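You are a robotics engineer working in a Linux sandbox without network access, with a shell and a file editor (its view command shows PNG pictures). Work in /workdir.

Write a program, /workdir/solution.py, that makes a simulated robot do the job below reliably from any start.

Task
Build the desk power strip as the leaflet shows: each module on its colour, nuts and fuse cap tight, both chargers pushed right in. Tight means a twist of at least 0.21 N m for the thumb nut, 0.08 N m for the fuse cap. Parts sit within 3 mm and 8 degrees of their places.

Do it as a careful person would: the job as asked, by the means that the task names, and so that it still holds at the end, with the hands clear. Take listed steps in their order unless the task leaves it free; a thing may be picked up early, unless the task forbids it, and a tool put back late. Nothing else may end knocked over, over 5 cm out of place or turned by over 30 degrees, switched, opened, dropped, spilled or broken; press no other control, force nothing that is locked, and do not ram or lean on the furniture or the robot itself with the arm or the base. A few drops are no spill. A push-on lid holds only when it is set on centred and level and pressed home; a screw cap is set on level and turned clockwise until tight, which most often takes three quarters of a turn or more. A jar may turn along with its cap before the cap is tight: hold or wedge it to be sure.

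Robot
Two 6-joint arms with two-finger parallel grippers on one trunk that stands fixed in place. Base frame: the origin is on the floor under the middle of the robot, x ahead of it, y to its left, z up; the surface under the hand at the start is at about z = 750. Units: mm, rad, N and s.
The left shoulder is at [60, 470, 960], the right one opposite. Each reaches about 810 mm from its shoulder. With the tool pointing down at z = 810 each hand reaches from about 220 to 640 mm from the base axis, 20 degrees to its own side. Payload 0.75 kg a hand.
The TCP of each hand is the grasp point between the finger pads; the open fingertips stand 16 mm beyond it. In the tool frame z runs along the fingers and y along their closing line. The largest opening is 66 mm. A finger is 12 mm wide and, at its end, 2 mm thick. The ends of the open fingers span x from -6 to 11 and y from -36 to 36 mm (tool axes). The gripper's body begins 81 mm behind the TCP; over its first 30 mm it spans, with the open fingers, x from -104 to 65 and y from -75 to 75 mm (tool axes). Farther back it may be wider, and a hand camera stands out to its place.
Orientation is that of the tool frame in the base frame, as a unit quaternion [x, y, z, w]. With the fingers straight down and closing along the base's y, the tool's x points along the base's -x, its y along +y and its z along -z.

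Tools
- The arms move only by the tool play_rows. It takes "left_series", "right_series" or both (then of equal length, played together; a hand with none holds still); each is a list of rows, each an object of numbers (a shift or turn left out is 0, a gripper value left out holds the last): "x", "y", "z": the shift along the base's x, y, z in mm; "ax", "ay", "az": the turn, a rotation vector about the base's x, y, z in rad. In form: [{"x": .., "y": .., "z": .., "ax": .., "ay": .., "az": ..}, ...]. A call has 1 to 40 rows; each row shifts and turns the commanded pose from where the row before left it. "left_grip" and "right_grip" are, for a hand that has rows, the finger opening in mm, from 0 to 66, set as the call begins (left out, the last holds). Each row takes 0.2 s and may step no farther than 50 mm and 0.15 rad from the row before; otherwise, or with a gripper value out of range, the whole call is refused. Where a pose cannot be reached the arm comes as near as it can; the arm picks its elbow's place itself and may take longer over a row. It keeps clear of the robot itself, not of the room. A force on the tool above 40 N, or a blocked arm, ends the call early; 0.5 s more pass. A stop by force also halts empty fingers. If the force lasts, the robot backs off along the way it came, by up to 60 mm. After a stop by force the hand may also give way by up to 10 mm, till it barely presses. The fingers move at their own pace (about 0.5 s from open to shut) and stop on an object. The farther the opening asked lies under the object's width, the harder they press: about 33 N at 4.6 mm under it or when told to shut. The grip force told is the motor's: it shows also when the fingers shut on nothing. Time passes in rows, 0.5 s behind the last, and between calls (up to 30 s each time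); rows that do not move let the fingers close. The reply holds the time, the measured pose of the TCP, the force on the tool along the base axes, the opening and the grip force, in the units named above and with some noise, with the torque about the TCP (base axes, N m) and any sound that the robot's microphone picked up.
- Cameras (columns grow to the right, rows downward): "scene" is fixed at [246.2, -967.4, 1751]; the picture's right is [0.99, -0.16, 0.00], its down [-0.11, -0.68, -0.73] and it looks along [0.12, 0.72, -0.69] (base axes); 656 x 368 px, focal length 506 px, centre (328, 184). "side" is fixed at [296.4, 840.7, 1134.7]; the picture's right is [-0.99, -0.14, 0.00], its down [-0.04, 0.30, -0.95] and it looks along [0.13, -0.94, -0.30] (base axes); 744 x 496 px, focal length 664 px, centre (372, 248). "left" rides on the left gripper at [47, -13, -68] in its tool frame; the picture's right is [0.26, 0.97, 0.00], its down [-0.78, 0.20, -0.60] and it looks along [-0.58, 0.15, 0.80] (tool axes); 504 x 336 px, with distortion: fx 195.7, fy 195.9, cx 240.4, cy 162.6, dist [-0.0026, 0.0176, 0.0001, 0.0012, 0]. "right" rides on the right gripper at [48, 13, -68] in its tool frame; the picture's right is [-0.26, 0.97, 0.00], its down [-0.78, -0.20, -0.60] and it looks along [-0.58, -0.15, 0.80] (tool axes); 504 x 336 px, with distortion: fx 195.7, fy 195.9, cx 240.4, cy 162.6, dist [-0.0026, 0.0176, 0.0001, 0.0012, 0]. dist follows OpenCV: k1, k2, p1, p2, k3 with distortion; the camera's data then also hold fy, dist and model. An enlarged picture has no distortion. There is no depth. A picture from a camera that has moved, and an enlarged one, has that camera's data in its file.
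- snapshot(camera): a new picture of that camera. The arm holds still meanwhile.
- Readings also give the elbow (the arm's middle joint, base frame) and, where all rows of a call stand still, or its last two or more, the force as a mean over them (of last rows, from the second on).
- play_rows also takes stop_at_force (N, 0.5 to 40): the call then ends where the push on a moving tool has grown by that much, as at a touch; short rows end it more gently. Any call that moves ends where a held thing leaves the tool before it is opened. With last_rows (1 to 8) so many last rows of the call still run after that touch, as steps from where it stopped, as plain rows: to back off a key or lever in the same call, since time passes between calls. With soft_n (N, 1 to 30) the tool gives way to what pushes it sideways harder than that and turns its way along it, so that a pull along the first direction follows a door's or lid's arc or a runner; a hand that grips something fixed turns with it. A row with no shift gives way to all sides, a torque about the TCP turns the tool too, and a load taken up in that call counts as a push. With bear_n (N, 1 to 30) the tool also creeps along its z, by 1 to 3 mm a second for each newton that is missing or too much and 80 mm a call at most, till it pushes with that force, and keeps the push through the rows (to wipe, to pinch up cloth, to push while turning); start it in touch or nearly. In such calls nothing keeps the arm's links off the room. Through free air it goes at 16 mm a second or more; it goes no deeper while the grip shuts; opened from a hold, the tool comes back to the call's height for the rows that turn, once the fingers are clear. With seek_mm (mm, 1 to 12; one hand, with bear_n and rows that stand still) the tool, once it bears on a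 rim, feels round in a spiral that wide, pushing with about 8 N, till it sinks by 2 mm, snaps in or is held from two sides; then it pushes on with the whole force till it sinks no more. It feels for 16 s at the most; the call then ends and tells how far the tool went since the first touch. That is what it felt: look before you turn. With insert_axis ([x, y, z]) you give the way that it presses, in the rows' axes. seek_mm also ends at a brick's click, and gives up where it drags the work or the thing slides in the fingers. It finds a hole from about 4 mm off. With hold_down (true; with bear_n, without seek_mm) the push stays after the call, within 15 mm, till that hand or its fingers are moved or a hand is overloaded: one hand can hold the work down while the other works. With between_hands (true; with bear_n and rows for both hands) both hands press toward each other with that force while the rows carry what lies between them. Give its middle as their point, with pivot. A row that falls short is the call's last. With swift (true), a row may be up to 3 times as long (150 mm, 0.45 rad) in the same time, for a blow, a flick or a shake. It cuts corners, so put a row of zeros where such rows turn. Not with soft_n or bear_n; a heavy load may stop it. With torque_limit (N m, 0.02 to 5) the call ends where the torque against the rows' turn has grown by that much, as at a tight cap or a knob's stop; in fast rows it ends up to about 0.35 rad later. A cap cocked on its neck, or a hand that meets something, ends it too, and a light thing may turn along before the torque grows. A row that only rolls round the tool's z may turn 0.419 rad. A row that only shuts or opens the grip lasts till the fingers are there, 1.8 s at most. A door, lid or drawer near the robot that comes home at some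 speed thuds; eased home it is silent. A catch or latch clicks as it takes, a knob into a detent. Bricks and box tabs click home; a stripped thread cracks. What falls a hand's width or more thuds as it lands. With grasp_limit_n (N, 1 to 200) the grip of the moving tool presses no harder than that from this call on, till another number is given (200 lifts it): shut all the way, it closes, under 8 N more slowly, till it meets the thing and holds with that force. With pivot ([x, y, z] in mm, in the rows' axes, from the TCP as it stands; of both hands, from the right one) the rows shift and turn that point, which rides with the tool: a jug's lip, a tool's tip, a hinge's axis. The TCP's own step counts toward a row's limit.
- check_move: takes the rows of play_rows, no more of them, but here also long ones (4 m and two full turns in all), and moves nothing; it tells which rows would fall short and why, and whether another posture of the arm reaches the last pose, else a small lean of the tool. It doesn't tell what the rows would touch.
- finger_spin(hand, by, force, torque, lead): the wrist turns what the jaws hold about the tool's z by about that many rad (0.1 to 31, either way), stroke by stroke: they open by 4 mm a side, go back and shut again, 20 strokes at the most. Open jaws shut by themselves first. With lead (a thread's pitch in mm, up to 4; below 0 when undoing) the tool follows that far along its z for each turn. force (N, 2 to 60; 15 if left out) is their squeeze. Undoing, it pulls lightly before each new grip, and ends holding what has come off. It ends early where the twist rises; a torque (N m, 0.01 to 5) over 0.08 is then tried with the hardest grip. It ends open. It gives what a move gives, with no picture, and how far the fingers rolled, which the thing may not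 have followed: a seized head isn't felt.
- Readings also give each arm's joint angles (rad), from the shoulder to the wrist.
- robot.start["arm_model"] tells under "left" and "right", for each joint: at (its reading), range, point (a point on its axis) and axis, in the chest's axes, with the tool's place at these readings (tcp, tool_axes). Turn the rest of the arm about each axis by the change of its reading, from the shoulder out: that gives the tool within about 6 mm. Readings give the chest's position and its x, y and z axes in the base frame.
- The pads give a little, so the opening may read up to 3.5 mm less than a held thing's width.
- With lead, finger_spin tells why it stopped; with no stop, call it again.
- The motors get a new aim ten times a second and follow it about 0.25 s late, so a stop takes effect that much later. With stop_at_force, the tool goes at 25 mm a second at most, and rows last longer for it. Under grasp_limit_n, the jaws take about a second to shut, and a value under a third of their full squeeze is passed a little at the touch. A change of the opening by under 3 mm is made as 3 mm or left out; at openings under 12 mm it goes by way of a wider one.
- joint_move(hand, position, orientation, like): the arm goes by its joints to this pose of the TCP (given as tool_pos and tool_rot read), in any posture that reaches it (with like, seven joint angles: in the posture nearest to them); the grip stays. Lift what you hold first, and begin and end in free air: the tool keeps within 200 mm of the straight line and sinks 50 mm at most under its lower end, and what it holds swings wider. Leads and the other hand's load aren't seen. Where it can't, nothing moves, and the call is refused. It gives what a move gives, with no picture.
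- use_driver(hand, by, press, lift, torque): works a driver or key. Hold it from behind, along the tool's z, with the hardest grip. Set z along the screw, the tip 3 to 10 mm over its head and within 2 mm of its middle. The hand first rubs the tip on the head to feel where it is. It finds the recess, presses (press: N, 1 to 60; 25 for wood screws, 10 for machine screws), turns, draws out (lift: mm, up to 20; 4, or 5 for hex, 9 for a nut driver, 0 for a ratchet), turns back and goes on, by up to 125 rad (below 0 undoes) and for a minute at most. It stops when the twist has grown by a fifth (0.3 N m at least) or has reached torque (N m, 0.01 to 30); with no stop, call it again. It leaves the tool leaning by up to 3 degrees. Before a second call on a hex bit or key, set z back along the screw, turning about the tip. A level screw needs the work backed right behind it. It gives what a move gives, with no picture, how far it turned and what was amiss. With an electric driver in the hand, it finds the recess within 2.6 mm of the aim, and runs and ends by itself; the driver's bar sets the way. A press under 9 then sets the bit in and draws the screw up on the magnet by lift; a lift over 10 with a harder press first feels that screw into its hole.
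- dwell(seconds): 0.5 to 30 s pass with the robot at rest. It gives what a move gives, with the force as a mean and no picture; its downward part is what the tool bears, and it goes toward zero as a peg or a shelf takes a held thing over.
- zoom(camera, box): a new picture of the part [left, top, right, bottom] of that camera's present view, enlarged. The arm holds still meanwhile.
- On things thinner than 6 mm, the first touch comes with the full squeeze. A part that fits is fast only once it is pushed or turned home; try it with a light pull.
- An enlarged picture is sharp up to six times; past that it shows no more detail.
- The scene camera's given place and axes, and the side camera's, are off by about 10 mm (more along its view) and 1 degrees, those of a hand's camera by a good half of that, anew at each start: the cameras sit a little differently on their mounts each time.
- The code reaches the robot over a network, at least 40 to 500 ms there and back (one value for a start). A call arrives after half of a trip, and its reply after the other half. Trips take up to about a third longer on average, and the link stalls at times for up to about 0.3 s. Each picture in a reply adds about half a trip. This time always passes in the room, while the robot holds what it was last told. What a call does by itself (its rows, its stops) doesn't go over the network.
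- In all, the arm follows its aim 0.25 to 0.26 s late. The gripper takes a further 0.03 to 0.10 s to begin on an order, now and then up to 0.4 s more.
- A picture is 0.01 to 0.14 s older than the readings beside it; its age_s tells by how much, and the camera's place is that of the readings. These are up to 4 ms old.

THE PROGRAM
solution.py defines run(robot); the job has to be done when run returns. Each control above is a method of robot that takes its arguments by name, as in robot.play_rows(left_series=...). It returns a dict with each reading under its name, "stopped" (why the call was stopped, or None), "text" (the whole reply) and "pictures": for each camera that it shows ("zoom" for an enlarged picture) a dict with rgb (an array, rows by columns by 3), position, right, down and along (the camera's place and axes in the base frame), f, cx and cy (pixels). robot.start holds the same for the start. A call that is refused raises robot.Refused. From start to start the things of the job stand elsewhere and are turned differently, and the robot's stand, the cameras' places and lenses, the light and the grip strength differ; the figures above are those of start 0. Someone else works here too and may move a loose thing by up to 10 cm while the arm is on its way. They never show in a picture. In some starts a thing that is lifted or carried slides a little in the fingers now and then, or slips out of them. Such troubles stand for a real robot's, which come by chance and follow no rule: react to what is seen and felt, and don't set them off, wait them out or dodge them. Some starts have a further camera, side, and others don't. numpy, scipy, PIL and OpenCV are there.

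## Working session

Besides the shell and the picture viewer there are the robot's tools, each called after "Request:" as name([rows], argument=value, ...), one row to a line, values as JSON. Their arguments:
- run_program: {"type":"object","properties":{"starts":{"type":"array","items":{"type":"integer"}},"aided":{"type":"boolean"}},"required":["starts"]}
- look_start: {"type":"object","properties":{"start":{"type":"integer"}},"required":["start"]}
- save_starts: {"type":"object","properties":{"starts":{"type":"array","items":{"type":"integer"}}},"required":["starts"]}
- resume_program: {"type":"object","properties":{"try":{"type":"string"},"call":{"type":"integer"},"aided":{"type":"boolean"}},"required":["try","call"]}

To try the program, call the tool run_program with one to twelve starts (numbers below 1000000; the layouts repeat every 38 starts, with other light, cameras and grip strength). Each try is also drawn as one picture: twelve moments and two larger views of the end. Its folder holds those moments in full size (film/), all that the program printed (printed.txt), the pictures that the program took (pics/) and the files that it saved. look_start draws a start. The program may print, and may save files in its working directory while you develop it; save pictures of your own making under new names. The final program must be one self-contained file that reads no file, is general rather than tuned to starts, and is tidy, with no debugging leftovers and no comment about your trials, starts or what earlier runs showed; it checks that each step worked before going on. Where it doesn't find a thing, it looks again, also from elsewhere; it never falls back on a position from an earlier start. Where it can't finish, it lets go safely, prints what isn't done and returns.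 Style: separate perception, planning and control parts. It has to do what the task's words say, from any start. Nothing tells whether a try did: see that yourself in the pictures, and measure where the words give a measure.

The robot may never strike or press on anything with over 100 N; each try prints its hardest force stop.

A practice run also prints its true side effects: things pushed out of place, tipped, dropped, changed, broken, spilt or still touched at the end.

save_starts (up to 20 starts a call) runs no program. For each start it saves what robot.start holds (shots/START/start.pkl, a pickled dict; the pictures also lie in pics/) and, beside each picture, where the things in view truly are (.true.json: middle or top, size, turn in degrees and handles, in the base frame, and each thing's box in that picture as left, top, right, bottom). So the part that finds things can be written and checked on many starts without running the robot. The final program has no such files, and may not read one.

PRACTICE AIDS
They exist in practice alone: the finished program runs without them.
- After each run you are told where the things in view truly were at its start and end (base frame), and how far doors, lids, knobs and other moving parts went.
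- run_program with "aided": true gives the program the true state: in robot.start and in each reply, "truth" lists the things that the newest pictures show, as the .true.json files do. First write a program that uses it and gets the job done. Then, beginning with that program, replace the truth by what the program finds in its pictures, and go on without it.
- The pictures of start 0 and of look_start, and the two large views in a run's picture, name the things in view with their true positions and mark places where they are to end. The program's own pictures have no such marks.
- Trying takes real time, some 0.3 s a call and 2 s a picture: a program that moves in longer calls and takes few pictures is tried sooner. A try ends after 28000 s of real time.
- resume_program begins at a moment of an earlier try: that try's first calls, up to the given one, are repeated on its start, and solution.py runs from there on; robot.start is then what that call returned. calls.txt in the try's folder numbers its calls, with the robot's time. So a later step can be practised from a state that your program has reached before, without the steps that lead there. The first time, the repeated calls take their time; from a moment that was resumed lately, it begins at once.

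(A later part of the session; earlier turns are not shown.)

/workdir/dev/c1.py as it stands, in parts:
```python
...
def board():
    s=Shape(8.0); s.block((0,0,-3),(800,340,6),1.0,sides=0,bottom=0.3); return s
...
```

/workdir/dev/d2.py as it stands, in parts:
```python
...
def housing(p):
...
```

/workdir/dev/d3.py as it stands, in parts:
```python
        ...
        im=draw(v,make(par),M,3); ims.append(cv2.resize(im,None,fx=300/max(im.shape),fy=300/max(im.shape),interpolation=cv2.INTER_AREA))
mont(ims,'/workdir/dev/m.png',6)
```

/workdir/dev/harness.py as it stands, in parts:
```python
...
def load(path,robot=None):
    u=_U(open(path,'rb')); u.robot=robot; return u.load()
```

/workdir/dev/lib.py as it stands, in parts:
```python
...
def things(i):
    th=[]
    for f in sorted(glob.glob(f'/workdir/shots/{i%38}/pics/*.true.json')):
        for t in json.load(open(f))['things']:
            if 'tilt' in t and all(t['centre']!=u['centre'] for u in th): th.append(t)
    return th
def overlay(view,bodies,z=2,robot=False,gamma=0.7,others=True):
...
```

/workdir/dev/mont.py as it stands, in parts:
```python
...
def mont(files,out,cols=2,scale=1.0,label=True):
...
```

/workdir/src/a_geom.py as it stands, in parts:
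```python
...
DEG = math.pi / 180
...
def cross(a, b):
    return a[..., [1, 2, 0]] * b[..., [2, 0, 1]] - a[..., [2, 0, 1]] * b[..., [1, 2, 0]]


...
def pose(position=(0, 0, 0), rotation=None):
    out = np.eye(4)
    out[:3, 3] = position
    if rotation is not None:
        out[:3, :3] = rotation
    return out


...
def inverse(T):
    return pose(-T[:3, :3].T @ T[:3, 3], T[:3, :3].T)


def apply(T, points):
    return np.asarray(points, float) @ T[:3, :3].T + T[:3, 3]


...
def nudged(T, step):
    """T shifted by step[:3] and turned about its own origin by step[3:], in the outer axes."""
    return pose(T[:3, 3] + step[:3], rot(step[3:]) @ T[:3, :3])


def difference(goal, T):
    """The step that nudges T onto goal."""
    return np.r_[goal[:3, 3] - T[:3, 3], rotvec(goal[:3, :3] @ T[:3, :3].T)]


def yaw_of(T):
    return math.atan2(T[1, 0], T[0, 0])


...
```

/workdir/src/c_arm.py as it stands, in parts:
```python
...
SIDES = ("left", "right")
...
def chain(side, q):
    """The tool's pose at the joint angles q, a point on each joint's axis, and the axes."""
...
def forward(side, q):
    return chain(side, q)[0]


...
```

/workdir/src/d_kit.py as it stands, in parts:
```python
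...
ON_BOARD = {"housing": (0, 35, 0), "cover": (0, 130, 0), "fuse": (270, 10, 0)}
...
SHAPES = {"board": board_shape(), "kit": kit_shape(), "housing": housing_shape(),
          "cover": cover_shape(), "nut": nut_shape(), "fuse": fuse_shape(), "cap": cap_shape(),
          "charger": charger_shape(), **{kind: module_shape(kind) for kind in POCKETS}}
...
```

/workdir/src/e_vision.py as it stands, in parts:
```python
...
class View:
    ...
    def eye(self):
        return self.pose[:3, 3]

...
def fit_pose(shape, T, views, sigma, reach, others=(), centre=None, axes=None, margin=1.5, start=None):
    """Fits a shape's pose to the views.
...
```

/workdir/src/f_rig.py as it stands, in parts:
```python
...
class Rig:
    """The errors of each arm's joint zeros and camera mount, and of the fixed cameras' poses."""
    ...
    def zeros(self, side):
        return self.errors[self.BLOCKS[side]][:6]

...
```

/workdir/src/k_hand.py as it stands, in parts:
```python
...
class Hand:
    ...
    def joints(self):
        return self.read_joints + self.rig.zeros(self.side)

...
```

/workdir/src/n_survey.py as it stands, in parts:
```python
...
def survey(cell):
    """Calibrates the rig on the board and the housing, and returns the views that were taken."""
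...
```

```bash
cd /workdir; cat src/h_world.py src/k_hand.py src/m_cell.py src/n_survey.py; cat dev/harness.py dev/lib.py dev/x1.py dev/build.py dev/mont.py
```

```text
# ======================================================================================
# Planning: the things in the room, and free ways between them.
# ======================================================================================

class Part:
    """A thing of the kit. While it is held, its pose follows from the hand's and the grip."""

    def __init__(self, kind, T=None):
        self.kind, self.shape = kind, SHAPES[kind]
        self.pose = T
        self.fitted = False

    @property
    def body(self):
        return self.shape, self.pose

    @property
    def middle(self):
        return apply(self.pose, self.shape.centre)


def slab(*corners):
    """The solid between two heights, each given as (z, least x, most x, least y, most y)."""
    shape = Shape(grain=4000.0)
    shape.solid([(x, y, z) for z, *ends in corners for x in ends[:2] for y in ends[2:]])
    return shape


# In the board's frame: the table, the room left to the leaflet and to what stands beside it,
# and the room in which the loose parts lie.
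TABLE = slab((-100, -1500, 1500, -190, 900), (-6, -1500, 1500, -190, 900))
LEAFLET = slab((-6, -300, 200, 215, 900), (270, -300, 200, 345, 900))
BACKDROP = slab((-6, -1500, 1500, 315, 900), (400, -1500, 1500, 315, 900))
UNEXPLORED = slab((-6, -560, 560, -190, 300), (75, -560, 560, -190, 300))


def clearance(bodies, obstacles, enough=20.0):
    """How near the bodies come to the obstacles, up to enough. Coarse bodies count as thicker."""
    least = enough
    for obstacle, place in obstacles:
        back = inverse(place)
        for shape, T in bodies:
            within, thicker = back @ T, max(0.0, 0.5 * shape.grain - 4.5)
            outside = np.maximum(np.abs(apply(within, shape.centre) - obstacle.centre) - obstacle.half, 0)
            if norm(outside) - shape.radius - thicker < least:
                least = obstacle.gap(apply(within, shape.skin), least + thicker) - thicker
    return least


MOST_STRETCH, LEAST_STRETCH = 593.0, 230.0


def reachable(side, T, spare=0.0):
    """The joint angles for a pose of the tool, or None if the arm doesn't get there with ease."""
    if not LEAST_STRETCH < stretch(side, T) < MOST_STRETCH - spare:
        return None
    q = joints_for(side, T)
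    easy = (q > JOINT_LOW + 0.17).all() and (q < JOINT_HIGH - 0.17).all() and q[4] > 0.25 and abs(q[3]) < 2.0
    return q if easy else None


def drawn_in(side, T, spare=10.0):
    """The pose, shifted level toward the shoulder as far as it takes to be within reach."""
    wrist = T[:3, 3] - HAND * T[:3, 2] - SHOULDER[side]
    most = math.sqrt(max((MOST_STRETCH - spare) ** 2 - wrist[2] ** 2, 1.0))
    return shifted(T, np.r_[wrist[:2], 0] * min(0.0, most / norm(wrist[:2]) - 1))


def between(a, b, step=10.0, angle=0.06):
    """Poses on the straight way from a (left out) to b."""
    way = difference(b, a)
    count = max(1, math.ceil(norm(way[:3]) / step), math.ceil(norm(way[3:]) / angle))
    return [nudged(a, way * k / count) for k in range(1, count + 1)]


def joint_line(a, b):
    """Joint angles on the way from a (left out) to b, in steps that move the gripper by little."""
    count = max(1, math.ceil(norm((b - a) * (600, 600, 400, 200, 220, 130)) / 22))
    return [a + (b - a) * k / count for k in range(1, count + 1)]


def free_way(side, start, goal, bodies_at, obstacles):
    """Joint angles from start to goal along which the arm and its load keep clear, or None."""
    ends = [(q, clearance(bodies_at(q), obstacles, 22.0)) for q in (start, goal)]
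    tools = [forward(side, q) for q in (start, goal)]

    def needed(q):
        here = forward(side, q)
        away = [np.abs(difference(here, tool)) @ (1, 1, 1, 60, 60, 60) for tool in tools]
        return min(18.0, *(room - 1.5 + 0.12 * way for (_, room), way in zip(ends, away)))

    def raised(tool, lift):
        return joints_for(side, drawn_in(side, shifted(tool, lift * EZ)))

    routes = [[]] + [[raised(tool, lift) for tool in tools] for lift in (40, 90, 160)]
    chance = np.random.default_rng(0)
    for _ in range(40):
        shifts = chance.normal((-60, 0, 100), (70, 80, 50), (2, 3))
        routes.append([joints_for(side, drawn_in(side, shifted(tool, by))) for tool, by in zip(tools, shifts)])
    for route in routes:
        corners = [start] + route + [goal]
        way = [q for a, b in zip(corners, corners[1:]) for q in joint_line(a, b)]
        if all(((q > JOINT_LOW) & (q < JOINT_HIGH)).all() for q in route) and all(
                clearance(bodies_at(q), obstacles, 20.0) >= needed(q) for q in way):
            return way
    return None


# ======================================================================================
# Control: one arm, moved by its true pose.
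# ======================================================================================

class Trouble(Exception):
    """A step did not work."""


class Link:
    """The robot and its latest readings."""

    def __init__(self, robot):
        self.robot = robot
        self.readings = dict(robot.start)

    def call(self, name, **arguments):
        try:
            reply = getattr(self.robot, name)(**arguments)
        except self.robot.Refused as refusal:
            raise Trouble(f"{name} was refused: {refusal}") from refusal
        self.readings.update((key, value) for key, value in reply.items() if key != "pictures")
        return reply


def as_row(step):
    return dict(zip(("x", "y", "z", "ax", "ay", "az"), map(float, step)))


class Hand:
    """An arm. Its soft joints rest off their aim by a sag, give or take the slack of their friction."""

    SLACK = np.array([2.5, 12.0, 6.0, 1.5, 2.5, 2.0]) * 1e-3

    def __init__(self, side, link, rig):
        self.side, self.link, self.rig = side, link, rig
        self.aim = self.read_joints
        self.sag = np.zeros(6)
        self.load, self.grip, self.grasp = None, None, None

    def reading(self, name):
        return self.link.readings[f"{self.side}_{name}"]

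    @property
    def read_joints(self):
        return joints_for(self.side, tool_reading(self.link.readings, self.side))

    @property
    def joints(self):
        return self.read_joints + self.rig.zeros(self.side)

    @property
    def pose(self):
        return forward(self.side, self.joints)

    @property
    def opening(self):
        return self.reading("opening")

    def bodies(self, q=None):
        """The arm and its load at these joint angles, or as they stand."""
        q = self.joints if q is None else q
        load = [(self.load.shape, forward(self.side, q) @ self.grip)] if self.load else []
        return arm_bodies(self.side, q, self.opening) + load

    def rows(self, way, pace, extra=0.0):
        """The rows that take the joints along the way, each pulled through its slack, and the aims."""
        last = self.joints
        side = np.clip((self.aim - self.read_joints - self.sag) / self.SLACK, -1, 1)
        aims = [self.aim]
        for q in way:
            side = np.clip(side + (q - last) / 0.003, -1, 1)
            last = q
            aims.append(q - self.rig.zeros(self.side) + self.sag + side * self.SLACK + extra)
        aims = np.array(aims)
        aims[:, 2] = np.maximum(aims[:, 2], ELBOW_BEND + 0.15)
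        poses = [forward(self.side, aim) for aim in aims]
        steps = np.array([difference(b, a) for a, b in zip(poses, poses[1:])])
        lengths = np.maximum(np.linalg.norm(steps[:, :3], axis=1) / pace, np.linalg.norm(steps[:, 3:], axis=1) / 0.12)
        marks = np.r_[0, np.cumsum(lengths + 1e-9)]
        count = math.ceil(marks[-1])
        shares = np.arange(1, count + 1) / count
        if count > 3:
            count = math.ceil(1.2 * count)
            shares = np.arange(1, count + 1) / count
            shares = np.interp(shares, (0, 0.15, 0.85, 1), (0, 0.08, 0.92, 1))
        aims = np.array([np.interp(shares * marks[-1], marks, column) for column in aims.T]).T
        poses = poses[:1] + [forward(self.side, aim) for aim in aims]
        return [as_row(difference(b, a)) for a, b in zip(poses, poses[1:])], aims

    def follow(self, way, pace=30.0, touching=False, extra=0.0, **options):
        """Moves the joints along the way. Returns why the robot stopped early, if it did."""
        start = self.joints
        rows, aims = self.rows(way, pace, extra)
        for first in range(0, len(rows), 40):
            reply = self.link.call("play_rows", **{self.side + "_series": rows[first:first + 40]}, **options)
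            if reply["stopped"]:
                self.forget_aim()
                return reply["stopped"]
        self.aim = aims[-1]
        if not touching:
            self.learn_sag(way[-1] - (way[-2] if len(way) > 1 else start), way[-1] - start)
        return None

    def learn_sag(self, last_step, whole_way):
        """In free air, a joint that was driven far rests at the end of its slack, and any within it."""
        lag = self.aim - self.read_joints
        driven = (np.abs(last_step) > 0.006) & (last_step * whole_way > 0)
        self.sag = np.where(driven, lag - np.sign(last_step) * self.SLACK,
                            np.clip(self.sag, lag - self.SLACK, lag + self.SLACK))

    def forget_aim(self):
        """After the robot has moved by itself, its aim is taken to lie where the arm rests."""
        self.aim = self.read_joints + self.sag

    def glide(self, goal, pace=15.0, **options):
        """Moves the tool straight to the goal."""
        return self.follow([joints_for(self.side, T) for T in between(self.pose, goal)], pace, **options)

    def set_opening(self, opening, rests=1, **options):
        rows = [as_row(np.zeros(6))] * rests
        self.link.call("play_rows", **{self.side + "_series": rows, self.side + "_grip": float(opening)}, **options)


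# ======================================================================================
# The work cell: both hands, the cameras, and what is known of the room.
# ======================================================================================

DOWN = np.diag([-1.0, 1.0, -1.0])
OPEN = 66.0
OTHER = {"left": "right", "right": "left"}
OUTWARD = {"left": 1, "right": -1}


def attitude(side, target, roll=0.0, lean=0.0, sideways=0.0):
    """The tool's rotation: down, rolled, then leaned away from the shoulder and to the side."""
    heading = math.atan2(*(target - SHOULDER[side])[1::-1])
    return about_z(heading) @ rot((sideways, -lean, 0)) @ about_z(roll) @ DOWN


def watching(mount, target, distance, rotation):
    """The tool's pose from which its camera sees the target just beyond the fingertips."""
    eye = mount[:3, 3]
    return pose(target - rotation @ (eye + distance * unit((12, 0, 22) - eye)), rotation)


class Cell:
    def __init__(self, robot):
        self.link = Link(robot)
        self.rig = Rig(robot.start)
        self.hands = {side: Hand(side, self.link, self.rig) for side in SIDES}
        self.fixed_cameras = [name for name in ("scene", "side") if name in robot.start["pictures"]]
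        self.first_views = [self.rig.view(picture, name, robot.start)
                            for name, picture in robot.start["pictures"].items() if name in Rig.BLOCKS]
        self.frames = {view.camera: view for view in self.first_views}
        self.board, self.housing = Part("board"), Part("housing")
        self.parts = []
        self.explored = False

    def of_kind(self, kind):
        return [part for part in self.parts if part.kind == kind]

    def holder(self, part):
        return next((hand for hand in self.hands.values() if hand.load is part), None)

    def things(self, *but):
        """The bodies of the kit where they are, but for these parts."""
        for hand in self.hands.values():
            if hand.load:
                hand.load.pose = hand.pose @ hand.grip
        return [part.body for part in [self.board, self.housing] + self.parts
                if part.pose is not None and part not in but]

    def room(self, side):
        """What a hand must keep clear of besides the kit and the other arm."""
        shapes = (TABLE, LEAFLET, BACKDROP) + (() if self.explored else (UNEXPLORED,))
        return [(shape, self.board.pose) for shape in shapes] + [TRUNK, FEET[OTHER[side]]]

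    def obstacles(self, hand, *but):
        other = self.hands[OTHER[hand.side]]
        return (self.room(hand.side) + self.things(hand.load, *but)
                + arm_bodies(other.side, other.joints, other.opening))

    def travel(self, hand, goal, **options):
        """Takes a hand through free air to a pose."""
        way = free_way(hand.side, hand.joints, joints_for(hand.side, goal), hand.bodies, self.obstacles(hand))
        if way is None:
            raise Trouble(f"no free way for the {hand.side} hand")
        stopped = hand.follow(way, 30.0 if hand.load else 42.0, **options)
        if stopped:
            raise Trouble(f"the {hand.side} hand was stopped on its way: {stopped}")

    def park(self, hand):
        """Takes a hand out of the other's way."""
        goal = pose((340, OUTWARD[hand.side] * 490, 1010), DOWN)
        if norm(hand.pose[:3, 3] - goal[:3, 3]) > 30:
            self.travel(hand, goal)

    def picture(self, camera, points=None):
        """A new view from a camera: the whole of it, or enlarged to take in the points."""
        if points is None:
            picture = self.link.call("snapshot", camera=camera)["pictures"][camera]
        else:
            frame = copy.copy(self.frames[camera])
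            if camera in SIDES:
                frame.pose = self.hands[camera].pose @ self.rig.mount(camera)
            else:
                self.rig.place(frame)
            pixels = np.clip(frame.project(points), 0, frame.size)
            size = frame.size * np.clip((np.ptp(pixels, axis=0) / frame.size).max(), 1 / 6, 1)
            corner = np.clip((pixels.min(0) + pixels.max(0) - size) / 2, 0, frame.size - size)
            box = [int(edge) for edge in np.r_[corner, corner + size]]
            picture = self.link.call("zoom", camera=camera, box=box)["pictures"]["zoom"]
        return self.rig.view(picture, camera, self.link.readings)


def around(point, radius):
    """Six points that span a ball."""
    return point + radius * np.vstack([np.eye(3), -np.eye(3)])


# ======================================================================================
# The survey: look at the board from many sides and learn what the readings are off by.
# ======================================================================================

# Where to look (along the board toward the hand's own end, across it), from how far,
# and the tool's roll, lean and sideways lean in degrees.
SURVEY = ((120, 20, 320, 0, -10, 0), (330, 60, 290, 45, 0, 0), (330, 60, 260, -55, 15, 0),
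          (220, 60, 230, -110, 10, 20), (60, -70, 270, -70, 0, 0), (20, 35, 270, 0, 40, 0),
          (-30, -50, 280, 50, 15, 0), (110, 35, 220, 105, 20, -20), (300, 70, 250, 100, -10, 10),
          (170, 35, 210, 10, 0, -25), (150, 35, 220, -30, 30, 25))


def survey(cell):
    """Calibrates the rig on the board and the housing, and returns the views that were taken."""
    rig, locks, views = cell.rig, [], []
    cell.board.pose = rough_board(cell.first_views)

    def lock(view):
        sure = sum(other.camera == view.camera for other, _ in locks) > 2 or view.camera not in SIDES
        found = lock_on_kit(view, cell.board.pose, (4 if sure else 9) * DEG)
        if found is not None:
            locks.append((view, found))
            cell.board.pose = rig.agree_with(locks, cell.board.pose)

    for view in sorted(cell.first_views, key=lambda view: view.camera in SIDES):
        lock(view)
    for side in ("right", "left"):
        hand, sign = cell.hands[side], OUTWARD[side]
        cell.park(cell.hands[OTHER[side]])
        for along, across, distance, roll, lean, sideways in SURVEY:
            target = apply(cell.board.pose, (-sign * along, across, 20))
            rotation = attitude(side, target, sign * roll * DEG, lean * DEG, sign * sideways * DEG)
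            goal = drawn_in(side, watching(rig.mount(side), target, distance, rotation), 25.0)
            q = reachable(side, goal)
            if q is not None and clearance(hand.bodies(q), cell.obstacles(hand)) > 15:
                cell.travel(hand, goal)
                views.append(cell.picture(side))
                lock(views[-1])
        if sum(view.camera == side for view, _ in locks) < 5:
            raise Trouble(f"the {side} hand's camera did not make out the board")
    cell.park(cell.hands["left"])
    corners = [(x, y, 0) for x in (-500, 500) for y in (-200, 240)]
    for camera in cell.fixed_cameras:
        views.append(cell.picture(camera, apply(cell.board.pose, corners)))
        lock(views[-1])
    cell.housing.pose = cell.board.pose @ pose(ON_BOARD["housing"])
    for reach in (7, 5, 3.5, 2.5, 2.5):
        support = rig.adjust(views, [cell.board, cell.housing], reach)
    if support < 0.5:
        raise Trouble("the pictures do not agree on the board")
    return views


# ---- development harness
import pickle,os,sys,time,traceback
np.set_printoptions(suppress=True,linewidth=200,precision=2)
class Spy:
    def __init__(s,robot):
        s._r=robot; s.start=robot.start; s.Refused=robot.Refused; s.n=0; s.pics=0; s.f=open('log.pkl','ab'); s.truth={}; s.last=None; s.note(robot.start)
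    def note(s,o):
        if o.get('truth'): s.last=o['truth']
    def __getattr__(s,name):
        if name.startswith('_'): raise AttributeError(name)
        def call(**k):
            o=getattr(s._r,name)(**k); s.n+=1; s.note(o)
            e={a:b for a,b in o.items() if a!='pictures'}; e['call']=(name,k); e['n']=s.n
            e['pictures']={c:{a:b for a,b in p.items() if a!='rgb'} for c,p in o.get('pictures',{}).items()}
            pickle.dump(e,s.f); s.f.flush(); return o
        return call
LOG=open('dev.txt','a')
def log(*a): print(*a,file=LOG,flush=True)
class _P(pickle.Pickler):
    def persistent_id(s,o):
        if isinstance(o,Spy): return 'robot'
        if isinstance(o,Shape):
            for k,v in ALLSHAPES.items():
                if v is o: return k
            raise KeyError('shape')
        if isinstance(o,type) and o.__name__ in CLASSES and o is globals().get(o.__name__): return 'class '+o.__name__
    def reducer_override(s,o):
        if isinstance(o,View): o.__dict__.pop('smooth',None)
        return NotImplemented
class _U(pickle.Unpickler):
    def persistent_load(s,k): return s.robot if k=='robot' else globals()[k[6:]] if k.startswith('class ') else ALLSHAPES[k]
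CLASSES={k for k,v in list(globals().items()) if isinstance(v,type) and v.__module__==Cell.__module__}
ALLSHAPES={**SHAPES,'f-':FINGERS[-1],'f+':FINGERS[1],'pl':PALMS['left'],'pr':PALMS['right'],'link':LINK,'trunk':TRUNK[0],'fl':FEET['left'][0],'fr':FEET['right'][0]}
def save(name,obj):
    with open(name+'.pkl','wb') as f: _P(f).dump(obj)
def load(path,robot=None):
    u=_U(open(path,'rb')); u.robot=robot; return u.load()
import glob,json,pickle,os,sys,time
for _f in sorted(glob.glob('/workdir/src/[a-y]_*.py')): exec(compile(open(_f).read(),_f,'exec'))
from mont import mont
np.set_printoptions(suppress=True,linewidth=200,precision=2)
def load_picture(f):
    j=json.load(open(f[:-4]+'.json')); j['rgb']=cv2.imread(f)[...,::-1].copy(); return j
def things(i):
    th=[]
    for f in sorted(glob.glob(f'/workdir/shots/{i%38}/pics/*.true.json')):
        for t in json.load(open(f))['things']:
            if 'tilt' in t and all(t['centre']!=u['centre'] for u in th): th.append(t)
    return th
def overlay(view,bodies,z=2,robot=False,gamma=0.7,others=True):
    im=cv2.resize((255*(view.rgb[...,::-1]/255.)**gamma).astype(np.uint8),None,fx=z,fy=z,interpolation=cv2.INTER_CUBIC)
    def dots(P,c):
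        for p in (view.project(P)+0.5)*z-0.5:
            if abs(p).max()<5000: cv2.circle(im,tuple(np.round(p*4).astype(int)),3,c,-1,cv2.LINE_AA,2)
    for k,(sh,T) in enumerate(bodies):
        dots(visible_edges(view,sh,T,[b for j,b in enumerate(bodies) if j!=k and others])[0],(255,0,255))
    if robot:
        for sh,T in view.robot: dots(apply(T,sh.skin[np.abs(sh.normals).sum(1)==0]),(0,255,255))
    return im
exec(open('/workdir/dev/harness.py').read().replace("LOG=open('dev.txt','a')","LOG=sys.stdout"))
def calls(run):
    f=open(run+'/log.pkl','rb'); out=[]
    while True:
        try: out.append(pickle.load(f))
        except Exception: return out
def run(robot):
    spy=Spy(robot); cell=Cell(spy); t0=time.process_time()
    views=survey(cell)
    save('survey',(cell,views,spy.n)); print('calls',spy.n,'views',len(views),'cpu %.0f'%(time.process_time()-t0))
import glob,sys
src=''.join(open(f).read() for f in sorted(glob.glob('/workdir/src/[a-y]_*.py')))
extra=[open('/workdir/dev/'+f).read() for f in sys.argv[1:]] or [open('/workdir/src/z_run.py').read()]
open('/workdir/solution.py','w').write(src+''.join(extra))
import sys,cv2,numpy as np
def mont(files,out,cols=2,scale=1.0,label=True):
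    ims=[cv2.imread(f) if isinstance(f,str) else f for f in files]
    H=max(i.shape[0] for i in ims); W=max(i.shape[1] for i in ims)
    o=[]
    for f,i in zip(files,ims):
        c=np.zeros((H,W,3),np.uint8); c[:i.shape[0],:i.shape[1]]=i
        if scale!=1: c=cv2.resize(c,None,fx=scale,fy=scale,interpolation=cv2.INTER_CUBIC if scale>1 else cv2.INTER_AREA)
        if label and isinstance(f,str): cv2.putText(c,f.split('/')[-1][:-4],(3,12),0,0.45,(0,255,255),1)
        o.append(c)
    while len(o)%cols: o.append(o[0]*0)
    cv2.imwrite(out,np.vstack([np.hstack(o[r*cols:(r+1)*cols]) for r in range(len(o)//cols)]))
if __name__=='__main__':
    mont(sys.argv[4:],sys.argv[1],int(sys.argv[2]),float(sys.argv[3]))
```

```bash
cd /workdir; export OMP_NUM_THREADS=1; cat > dev/t3.py <<'E'
from lib import *
for s in (12,16,5,37):
    cell,views,n=load(f'/workdir/runs/016_start{s}/survey.pkl')
    r=cell.rig
    print(s,'board',cell.board.pose[:3,3],yaw_of(cell.board.pose)/DEG,'housing in board',difference(cell.housing.pose,cell.board.pose@pose(ON_BOARD['housing'])))
    for side in SIDES: print('  ',side,r.zeros(side)/DEG,r.errors[r.BLOCKS[side]][6:9],r.errors[r.BLOCKS[side]][9:]/DEG)
    sup=[]
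    for v in views:
        f=fit_pose(SHAPES['kit'],cell.board.pose,[v],np.repeat([3,0.01],3),2)
        # residual at a point in view
        sup.append('%s %.2f'%(v.camera[0],f.support))
    print('  ',sup)
    for t in things(s):
        if any(k in t['name'] for k in('housing','cover','board')): print('  ',t['name'],t['centre'],t.get('turn'))
    print('   housing',apply(cell.housing.pose,(-3.5,0,33)),yaw_of(cell.housing.pose)/DEG)
cell,views,n=load(f'/workdir/runs/016_start12/survey.pkl')
ims=[overlay(v,[cell.board.body,cell.housing.body],z=1.5,robot=True) for v in [views[k] for k in (1,5,10,14)]]
mont(ims,'/workdir/dev/m.png',2)
print(things(12)[0])
E
cd dev; python3 t3.py
```

```text
12 board [414.45  40.6  756.  ] -91.64877255468392 housing in board [-0.41  0.1   0.    0.    0.   -0.  ]
   left [ 0.3  -0.1  -0.12 -1.47 -1.89 -0.63] [-2.77  1.71 -4.44] [-0.21 -0.05 -0.02]
   right [-0.78 -0.36 -0.21  1.63 -0.05 -4.37] [-3.95 -3.21 -5.15] [-0.1   0.22  0.1 ]
   ['r 0.76', 'r 0.81', 'r 0.68', 'r 0.82', 'r 0.78', 'r 0.70', 'r 0.82', 'r 0.83', 'r 0.85', 'l 0.84', 'l 0.91', 'l 0.80', 'l 0.86', 'l 0.87', 'l 0.78', 'l 0.87', 'l 0.84', 'l 0.81', 's 0.82', 's 0.85']
   strip housing [444.0, 45.0, 788.0] None
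   cover frame [538.0, 39.0, 762.0] None
   green parts board [408.0, 42.0, 761.0] None
   housing [449.12  43.19 789.  ] -91.70801843910264
16 board [535.49 102.81 756.  ] -89.53277731504478 housing in board [-0.62 -0.28  0.    0.    0.    0.  ]
   left [-0.18  0.16 -0.2   0.63  3.18  1.09] [  4.21   2.74 -12.6 ] [-0.19 -0.16 -0.14]
   right [-0.38 -0.36  0.34  1.34  2.38 -0.58] [-1.38 -0.71 -6.61] [-0.34 -0.16 -0.12]
   ['r 0.83', 'r 0.83', 'r 0.71', 'r 0.87', 'r 0.89', 'r 0.62', 'r 0.76', 'r 0.76', 'r 0.78', 'r 0.86', 'l 0.92', 'l 0.97', 'l 0.89', 'l 0.88', 'l 0.85', 'l 0.75', 'l 0.90', 'l 0.95', 'l 0.72', 's 0.37', 's 0.51']
   strip housing [579.0, 106.0, 788.0] None
   cover frame [674.0, 103.0, 762.0] None
   green parts board [544.0, 102.0, 761.0] None
   housing [569.84 106.32 789.  ] -89.48683332576873
5 board [361.35 -81.93 756.  ] -90.35020411594935 housing in board [-0.3   0.21  0.    0.    0.   -0.  ]
   left [ 2.99 -0.97  0.6  -7.95 -1.23 -0.15] [-3.37  2.62  1.82] [0.1  0.49 0.4 ]
   right [-0.02 -0.23  0.11 -0.86 -0.88  2.56] [ 1.56 -0.56 11.15] [-0.35 -0.47 -0.3 ]
   ['r 0.81', 'r 0.78', 'r 0.79', 'r 0.84', 'r 0.86', 'r 0.78', 'r 0.85', 'r 0.81', 'r 0.91', 'l 0.82', 'l 0.87', 'l 0.72', 'l 0.95', 'l 0.84', 'l 0.84', 'l 0.89', 'l 0.89', 'l 0.92', 's 0.54', 's 0.74']
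   strip housing [392.0, -76.0, 788.0] None
   cover frame [487.0, -80.0, 762.0] None
   green parts board [357.0, -79.0, 761.0] None
   housing [396.07 -78.43 789.  ] -90.36614082034714
37 board [459.16  -8.81 756.  ] -90.6458334645929 housing in board [-0.42 -0.06  0.    0.    0.    0.  ]
   left [ 1.09 -0.54  0.35 -1.99 -0.55 -2.08] [ 0.75 -6.02  7.9 ] [ 0.23  0.06 -0.01]
   right [ 0.41 -0.01 -0.12 -0.27 -2.1  -0.86] [ 3.05  1.53 -1.12] [-0.37 -0.29 -0.27]
   ['r 0.69', 'r 0.71', 'r 0.62', 'r 0.78', 'r 0.77', 'r 0.64', 'r 0.78', 'r 0.79', 'r 0.80', 'l 0.82', 'l 0.83', 'l 0.63', 'l 0.80', 'l 0.76', 'l 0.69', 'l 0.89', 'l 0.93', 'l 0.75', 's 0.77', 's 0.79']
   strip housing [489.0, -8.0, 788.0] None
   cover frame [598.0, -17.0, 762.0] None
   green parts board [454.0, -11.0, 761.0] None
   housing [493.78  -5.77 789.  ] -90.59675281416129
{'name': 'strip housing', 'centre': [444.0, 45.0, 788.0], 'size': [437.0, 58.0, 64.0], 'yaw': -91.0, 'tilt': 0, 'foot_top_z': [756.0, 820.0], 'box': [-50, -29, 142, 83]}
```

View /workdir/dev/m.png

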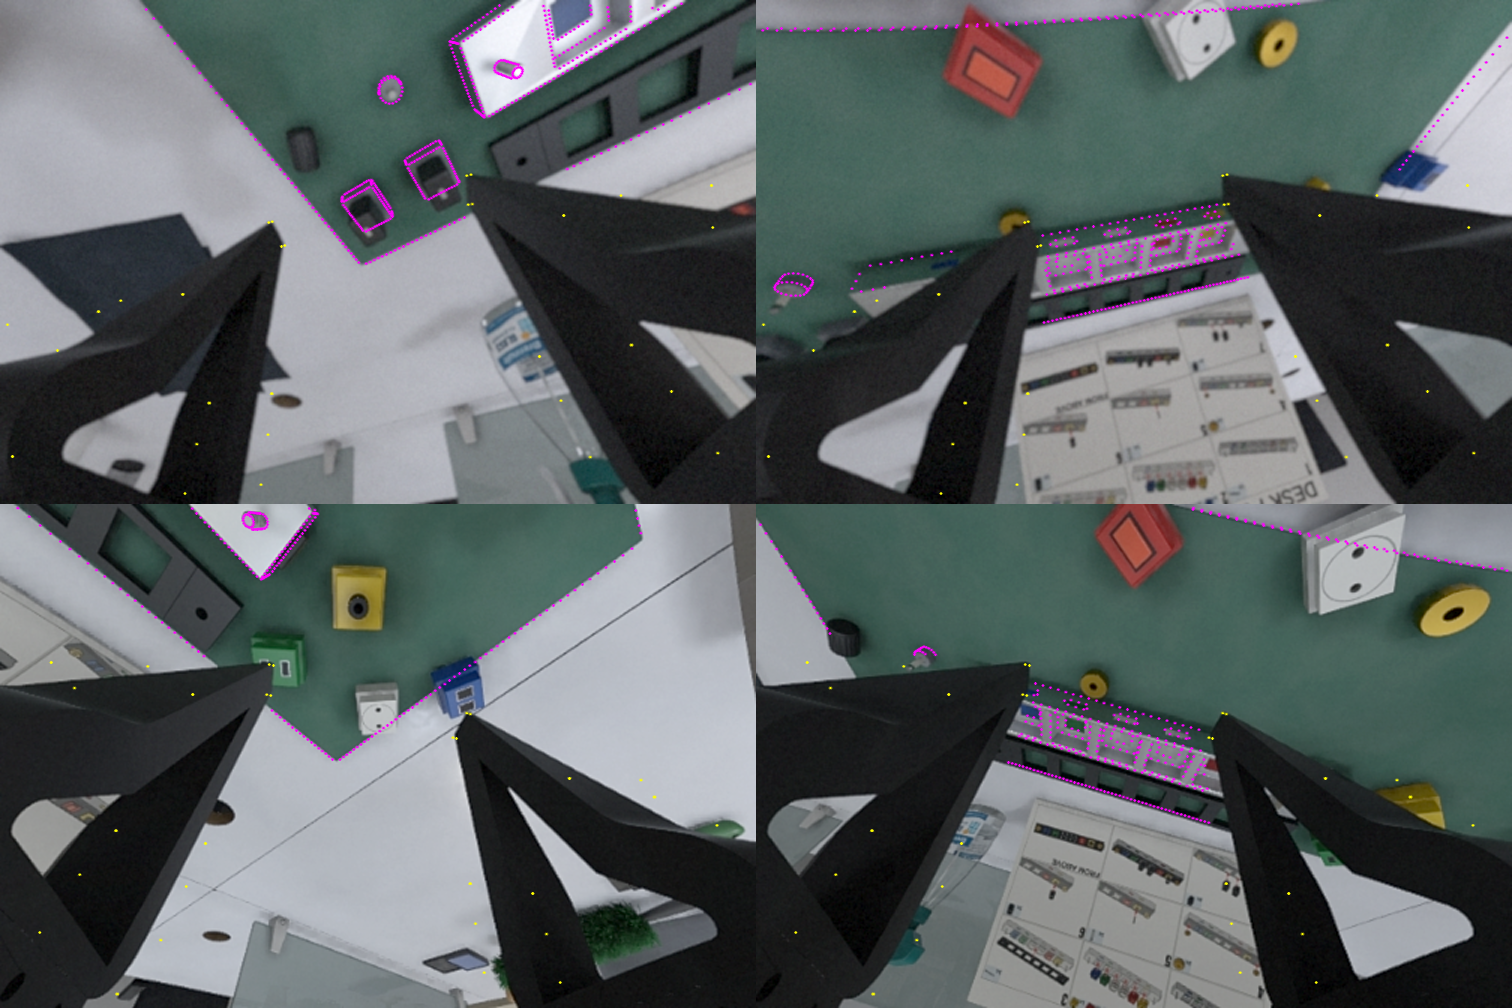

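```bash
cd /workdir/dev; export OMP_NUM_THREADS=1; cat > t4.py <<'E'
from lib import *
from scipy.optimize import least_squares
data={}
for s in (12,16,5,37):
    cell,views,n=load(f'/workdir/runs/016_start{s}/survey.pkl')
    out=[]
    for v in views:
        if v.camera not in SIDES: continue
        c=apply(inverse(cell.board.pose),v.eye)
        f=fit_pose(SHAPES['kit'],cell.board.pose,[v],np.repeat([20,0.05],3),3,centre=c)
        out.append((v.camera,v.joints[v.camera],inverse(f.pose)@v.pose,np.linalg.inv(f.spread),f.pose[:3,:3]))
    h=[t for t in things(s) if t['name']=='strip housing'][0]
    data[s]=(out,cell.rig.mounts,cell.rig.errors,cell.board.pose,h)
pickle.dump(data,open('cal3.pkl','wb'))
E
python3 t4.py; cat > t5.py <<'E'
from lib import *
from scipy.optimize import least_squares
data=pickle.load(open('cal3.pkl','rb'))
def torques(side,q):
    T,P,A=chain(side,q)
    masses=[((P[1]+P[2])/2,0.8),((P[2]+P[3])/2,0.7),(T[:3,3]-120*T[:3,2],1.0)]
    t=np.zeros(6)
    for j in range(6):
        for k,(p,m) in enumerate(masses):
            if (j<=1) or (j==2 and k>=1) or k==2: t[j]+=A[j]@np.cross((p-P[j])/1000,[0,0,-9.81*m])
    return t
def run(s,fix,flex,z=False,verbose=False):
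    out,mounts,err,board,h=data[s]
    def res(x):
        B=nudged(board,np.r_[x[24:26],x[27] if z else 0,0,0,x[26]]); r=[]
        for side,q,cam,info,R in out:
            e=x[:12] if side=='left' else x[12:24]
            T=forward(side,q+e[:6]+(x[28:34]*torques(side,q) if flex else 0))@mounts[side]@nudged(np.eye(4),e[6:])
            d=difference(B@cam,T); r.append(np.linalg.cholesky(info).T@d)
        pri=np.r_[x[:24]/Rig.SIGMA[:24],x[27]/10,x[28:34]/0.02]
        hh=apply(B,(-3.5,35,0))[:2]-h['centre'][:2]
        return np.r_[np.concatenate(r),pri,hh/0.3*fix]
    x=np.r_[err[:24],np.zeros(10)]
    o=least_squares(res,x,x_scale=np.r_[Rig.SIGMA[:24],5,5,.01,5,np.full(6,.01)],loss='soft_l1',f_scale=3)
    x=o.x; B=nudged(board,np.r_[x[24:26],0,0,0,x[26]])
    n=len(out)*6
    print(s,'fix',fix,'flex',flex,'z',z,'chi2/n %.2f'%((o.fun[:n]**2).mean()),'prior %.1f'%(o.fun[n:n+24]**2).sum(),'off',apply(B,(-3.5,35,0))[:2]-h['centre'][:2],'dz %.1f'%x[27],'flex mrad/Nm',x[28:34]*1e3)
    if verbose: print('    ',x[:6]/DEG,x[6:9],x[12:18]/DEG,x[18:21])
for s in data:
    for fix,flex,z in ((0,0,0),(1,0,0),(0,1,0),(1,1,0),(0,0,1),(0,1,1)): run(s,fix,flex,z,verbose=(fix,flex,z) in((1,1,0),(0,0,1)))
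E
python3 t5.py
```

```text
12 fix 0 flex 0 z 0 chi2/n 4.75 prior 11.5 off [ 4.84 -1.59] dz 0.0 flex mrad/Nm [0. 0. 0. 0. 0. 0.]
12 fix 1 flex 0 z 0 chi2/n 4.87 prior 11.2 off [ 3.99 -1.04] dz 0.0 flex mrad/Nm [0. 0. 0. 0. 0. 0.]
12 fix 0 flex 1 z 0 chi2/n 4.20 prior 13.6 off [ 4.27 -1.71] dz 0.0 flex mrad/Nm [-0.    0.21 -2.34  8.99  2.14  0.  ]
12 fix 1 flex 1 z 0 chi2/n 4.27 prior 18.8 off [ 2.96 -1.19] dz -0.0 flex mrad/Nm [-0.    0.56 -2.33 10.83  0.54  0.  ]
     [ 0.27 -0.71  0.76 -1.49 -1.82 -0.61] [-2.47  1.35 -3.51] [-0.67 -0.95  0.64  1.74 -0.05 -4.28] [-4.26 -3.69 -4.12]
12 fix 0 flex 0 z 1 chi2/n 4.54 prior 13.0 off [ 4.94 -1.8 ] dz 2.3 flex mrad/Nm [0. 0. 0. 0. 0. 0.]
     [ 0.33 -0.15 -0.31 -1.48 -1.6  -0.56] [-2.69  2.2  -5.25] [-0.84 -0.5  -0.29  1.7   0.15 -4.41] [-3.99 -2.87 -5.72]
12 fix 0 flex 1 z 1 chi2/n 4.20 prior 15.2 off [ 4.3 -1.8] dz 1.9 flex mrad/Nm [ 0.    0.34 -2.96  4.75 -0.11  0.  ]
16 fix 0 flex 0 z 0 chi2/n 8.20 prior 15.3 off [-9.7   0.97] dz 0.0 flex mrad/Nm [0. 0. 0. 0. 0. 0.]
16 fix 1 flex 0 z 0 chi2/n 8.40 prior 16.9 off [-8.84  0.4 ] dz 0.0 flex mrad/Nm [0. 0. 0. 0. 0. 0.]
16 fix 0 flex 1 z 0 chi2/n 7.63 prior 21.1 off [-10.35   1.04] dz -0.0 flex mrad/Nm [ 0.    0.06 -3.04  7.96 -2.44  0.  ]
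16 fix 1 flex 1 z 0 chi2/n 7.98 prior 18.1 off [-9.16  0.42] dz 0.0 flex mrad/Nm [-0.   -0.27 -2.86  5.64 -2.05  0.  ]
     [-0.11  0.29  0.27  0.52  3.4   1.1 ] [  4.     2.51 -11.67] [-0.38 -0.27  0.85  1.31  2.58 -0.62] [-1.6  -1.21 -5.73]
16 fix 0 flex 0 z 1 chi2/n 8.14 prior 14.3 off [-9.41  1.19] dz -1.4 flex mrad/Nm [0. 0. 0. 0. 0. 0.]
     [-0.06  0.18 -0.15  0.54  3.24  1.12] [  4.15   2.48 -11.55] [-0.34 -0.25  0.15  1.35  2.48 -0.62] [-1.58 -1.28 -5.59]
16 fix 0 flex 1 z 1 chi2/n 7.37 prior 17.6 off [-9.87  1.39] dz -2.7 flex mrad/Nm [-0.   -0.05 -2.81 11.75  1.21  0.  ]
5 fix 0 flex 0 z 0 chi2/n 2.42 prior 66.3 off [ 4.08 -2.84] dz 0.0 flex mrad/Nm [0. 0. 0. 0. 0. 0.]
5 fix 1 flex 0 z 0 chi2/n 2.56 prior 70.5 off [ 3.06 -1.93] dz 0.0 flex mrad/Nm [0. 0. 0. 0. 0. 0.]
5 fix 0 flex 1 z 0 chi2/n 2.12 prior 72.9 off [ 3.29 -2.58] dz -0.0 flex mrad/Nm [-0.    0.65 -0.14  5.45  0.88  0.  ]
5 fix 1 flex 1 z 0 chi2/n 2.22 prior 84.8 off [ 1.81 -1.57] dz 0.0 flex mrad/Nm [-0.    1.06  0.26  7.42 -0.78  0.  ]
     [ 2.91 -2.01  1.24 -7.96 -1.34 -0.26] [-3.15  2.23  2.84] [ 0.15 -0.74  0.23 -0.78 -0.82  2.57] [ 1.39 -0.54 11.38]
5 fix 0 flex 0 z 1 chi2/n 2.40 prior 66.2 off [ 4.2  -2.81] dz 1.1 flex mrad/Nm [0. 0. 0. 0. 0. 0.]
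     [ 3.01 -0.91  0.37 -7.94 -1.06 -0.07] [-3.49  2.65  1.37] [-0.13 -0.25  0.03 -0.8  -0.73  2.47] [ 1.43 -0.21 10.69]
5 fix 0 flex 1 z 1 chi2/n 2.11 prior 73.7 off [ 3.38 -2.51] dz 1.8 flex mrad/Nm [-0.    0.78 -0.58  1.5  -1.21  0.  ]
37 fix 0 flex 0 z 0 chi2/n 20.24 prior 17.0 off [2.98 2.84] dz 0.0 flex mrad/Nm [0. 0. 0. 0. 0. 0.]
37 fix 1 flex 0 z 0 chi2/n 20.38 prior 16.0 off [1.78 1.42] dz 0.0 flex mrad/Nm [0. 0. 0. 0. 0. 0.]
37 fix 0 flex 1 z 0 chi2/n 19.99 prior 18.5 off [2.96 2.84] dz -0.0 flex mrad/Nm [ 0.    0.52 -0.01 -1.5   5.2   0.  ]
37 fix 1 flex 1 z 0 chi2/n 19.90 prior 23.3 off [1.29 1.51] dz 0.0 flex mrad/Nm [-0.    1.01  0.21  1.43  3.98  0.  ]
     [ 0.98 -1.13  0.55 -2.23 -0.4  -2.16] [ 1.08 -5.57  8.26] [ 0.46 -0.88  0.44 -0.16 -2.06 -0.88] [ 2.67  1.72 -0.36]
37 fix 0 flex 0 z 1 chi2/n 19.79 prior 17.1 off [3.04 2.79] dz -1.6 flex mrad/Nm [0. 0. 0. 0. 0. 0.]
     [ 1.16 -0.45  0.49 -2.19 -0.49 -2.04] [ 1.17 -5.78  8.41] [ 0.49  0.13 -0.06 -0.19 -2.09 -0.89] [ 2.91  1.61 -0.72]
37 fix 0 flex 1 z 1 chi2/n 19.55 prior 18.1 off [3.03 2.73] dz -2.5 flex mrad/Nm [-0.    0.35  0.49  3.56  7.85  0.  ]
```

```bash
cd /workdir/runs/016_start16; ls . pics film | head -60; cat printed.txt | head -30; head -c 600 calls.txt; ls /workdir/shots/16 /workdir/shots/16/pics; python3 - <<'E'
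import json,glob
for f in sorted(glob.glob('/workdir/shots/16/pics/*.true.json')):
    j=json.load(open(f)); print(f,[k for k in j], [(t['name'],t.get('centre')) for t in j['things'] if 'housing' in t['name'] or 'board' in t['name']])
E
```

```text
.:
calls.txt
dev.txt
film
film.png
log.pkl
pics
printed.txt
solution.py
survey.pkl

film:
00_0s.png
01_8s.png
02_16s.png
03_22s.png
04_29s.png
05_36s.png
06_51s.png
07_56s.png
08_61s.png
09_68s.png
10_75s.png
11_76s.png

pics:
000_left.json
000_left.png
000_right.json
000_right.png
000_scene.json
000_scene.png
000_side.json
000_side.png
003_right.json
003_right.png
006_right.json
006_right.png
008_right.json
008_right.png
011_right.json
011_right.png
013_right.json
013_right.png
016_right.json
016_right.png
018_right.json
018_right.png
021_right.json
021_right.png
023_right.json
023_right.png
026_right.json
026_right.png
030_left.json
030_left.png
032_left.json
032_left.png
035_left.json
035_left.png
calls 43 views 21 cpu 5
1 2.4 s play_rows
2 4.8 s play_rows
3 4.8 s snapshot
4 8.0 s play_rows
5 8.1 s snapshot
6 12.4 s play_rows
7 12.5 s snapshot
8 16.1 s play_rows
9 16.1 s snapshot
10 18.1 s play_rows
11 18.1 s snapshot
12 22.3 s play_rows
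13 22.4 s snapshot
14 25.2 s play_rows
15 25.2 s snapshot
16 28.8 s play_rows
17 28.9 s snapshot
18 31.5 s play_rows
19 31.5 s snapshot
20 36.3 s play_rows
21 36.4 s snapshot
22 39.9 s play_rows
23 42.5 s play_rows
24 42.6 s snapshot
25 46.2 s play_rows
26 46.2 s snapshot
27 50.6 s play_rows
28 50.7 s snapshot
29 54.1 s play_rows
30 54.2 s snapshot
31 56.1 s play_rows
32 56.2 /workdir/shots/16:
pics
start.pkl

/workdir/shots/16/pics:
000_left.json
000_left.png
000_left.true.json
000_right.json
000_right.png
000_right.true.json
000_scene.json
000_scene.png
000_scene.true.json
000_side.json
000_side.png
000_side.true.json
/workdir/shots/16/pics/000_left.true.json ['time_s', 'things'] [('strip housing', [579.0, 106.0, 788.0]), ('green parts board', [544.0, 102.0, 761.0])]
/workdir/shots/16/pics/000_right.true.json ['time_s', 'things'] [('strip housing', [579.0, 106.0, 788.0]), ('green parts board', [544.0, 102.0, 761.0])]
/workdir/shots/16/pics/000_scene.true.json ['time_s', 'things'] [('strip housing', [579.0, 106.0, 788.0]), ('green parts board', [544.0, 102.0, 761.0])]
/workdir/shots/16/pics/000_side.true.json ['time_s', 'things'] [('strip housing', [579.0, 106.0, 788.0]), ('green parts board', [544.0, 102.0, 761.0])]
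```

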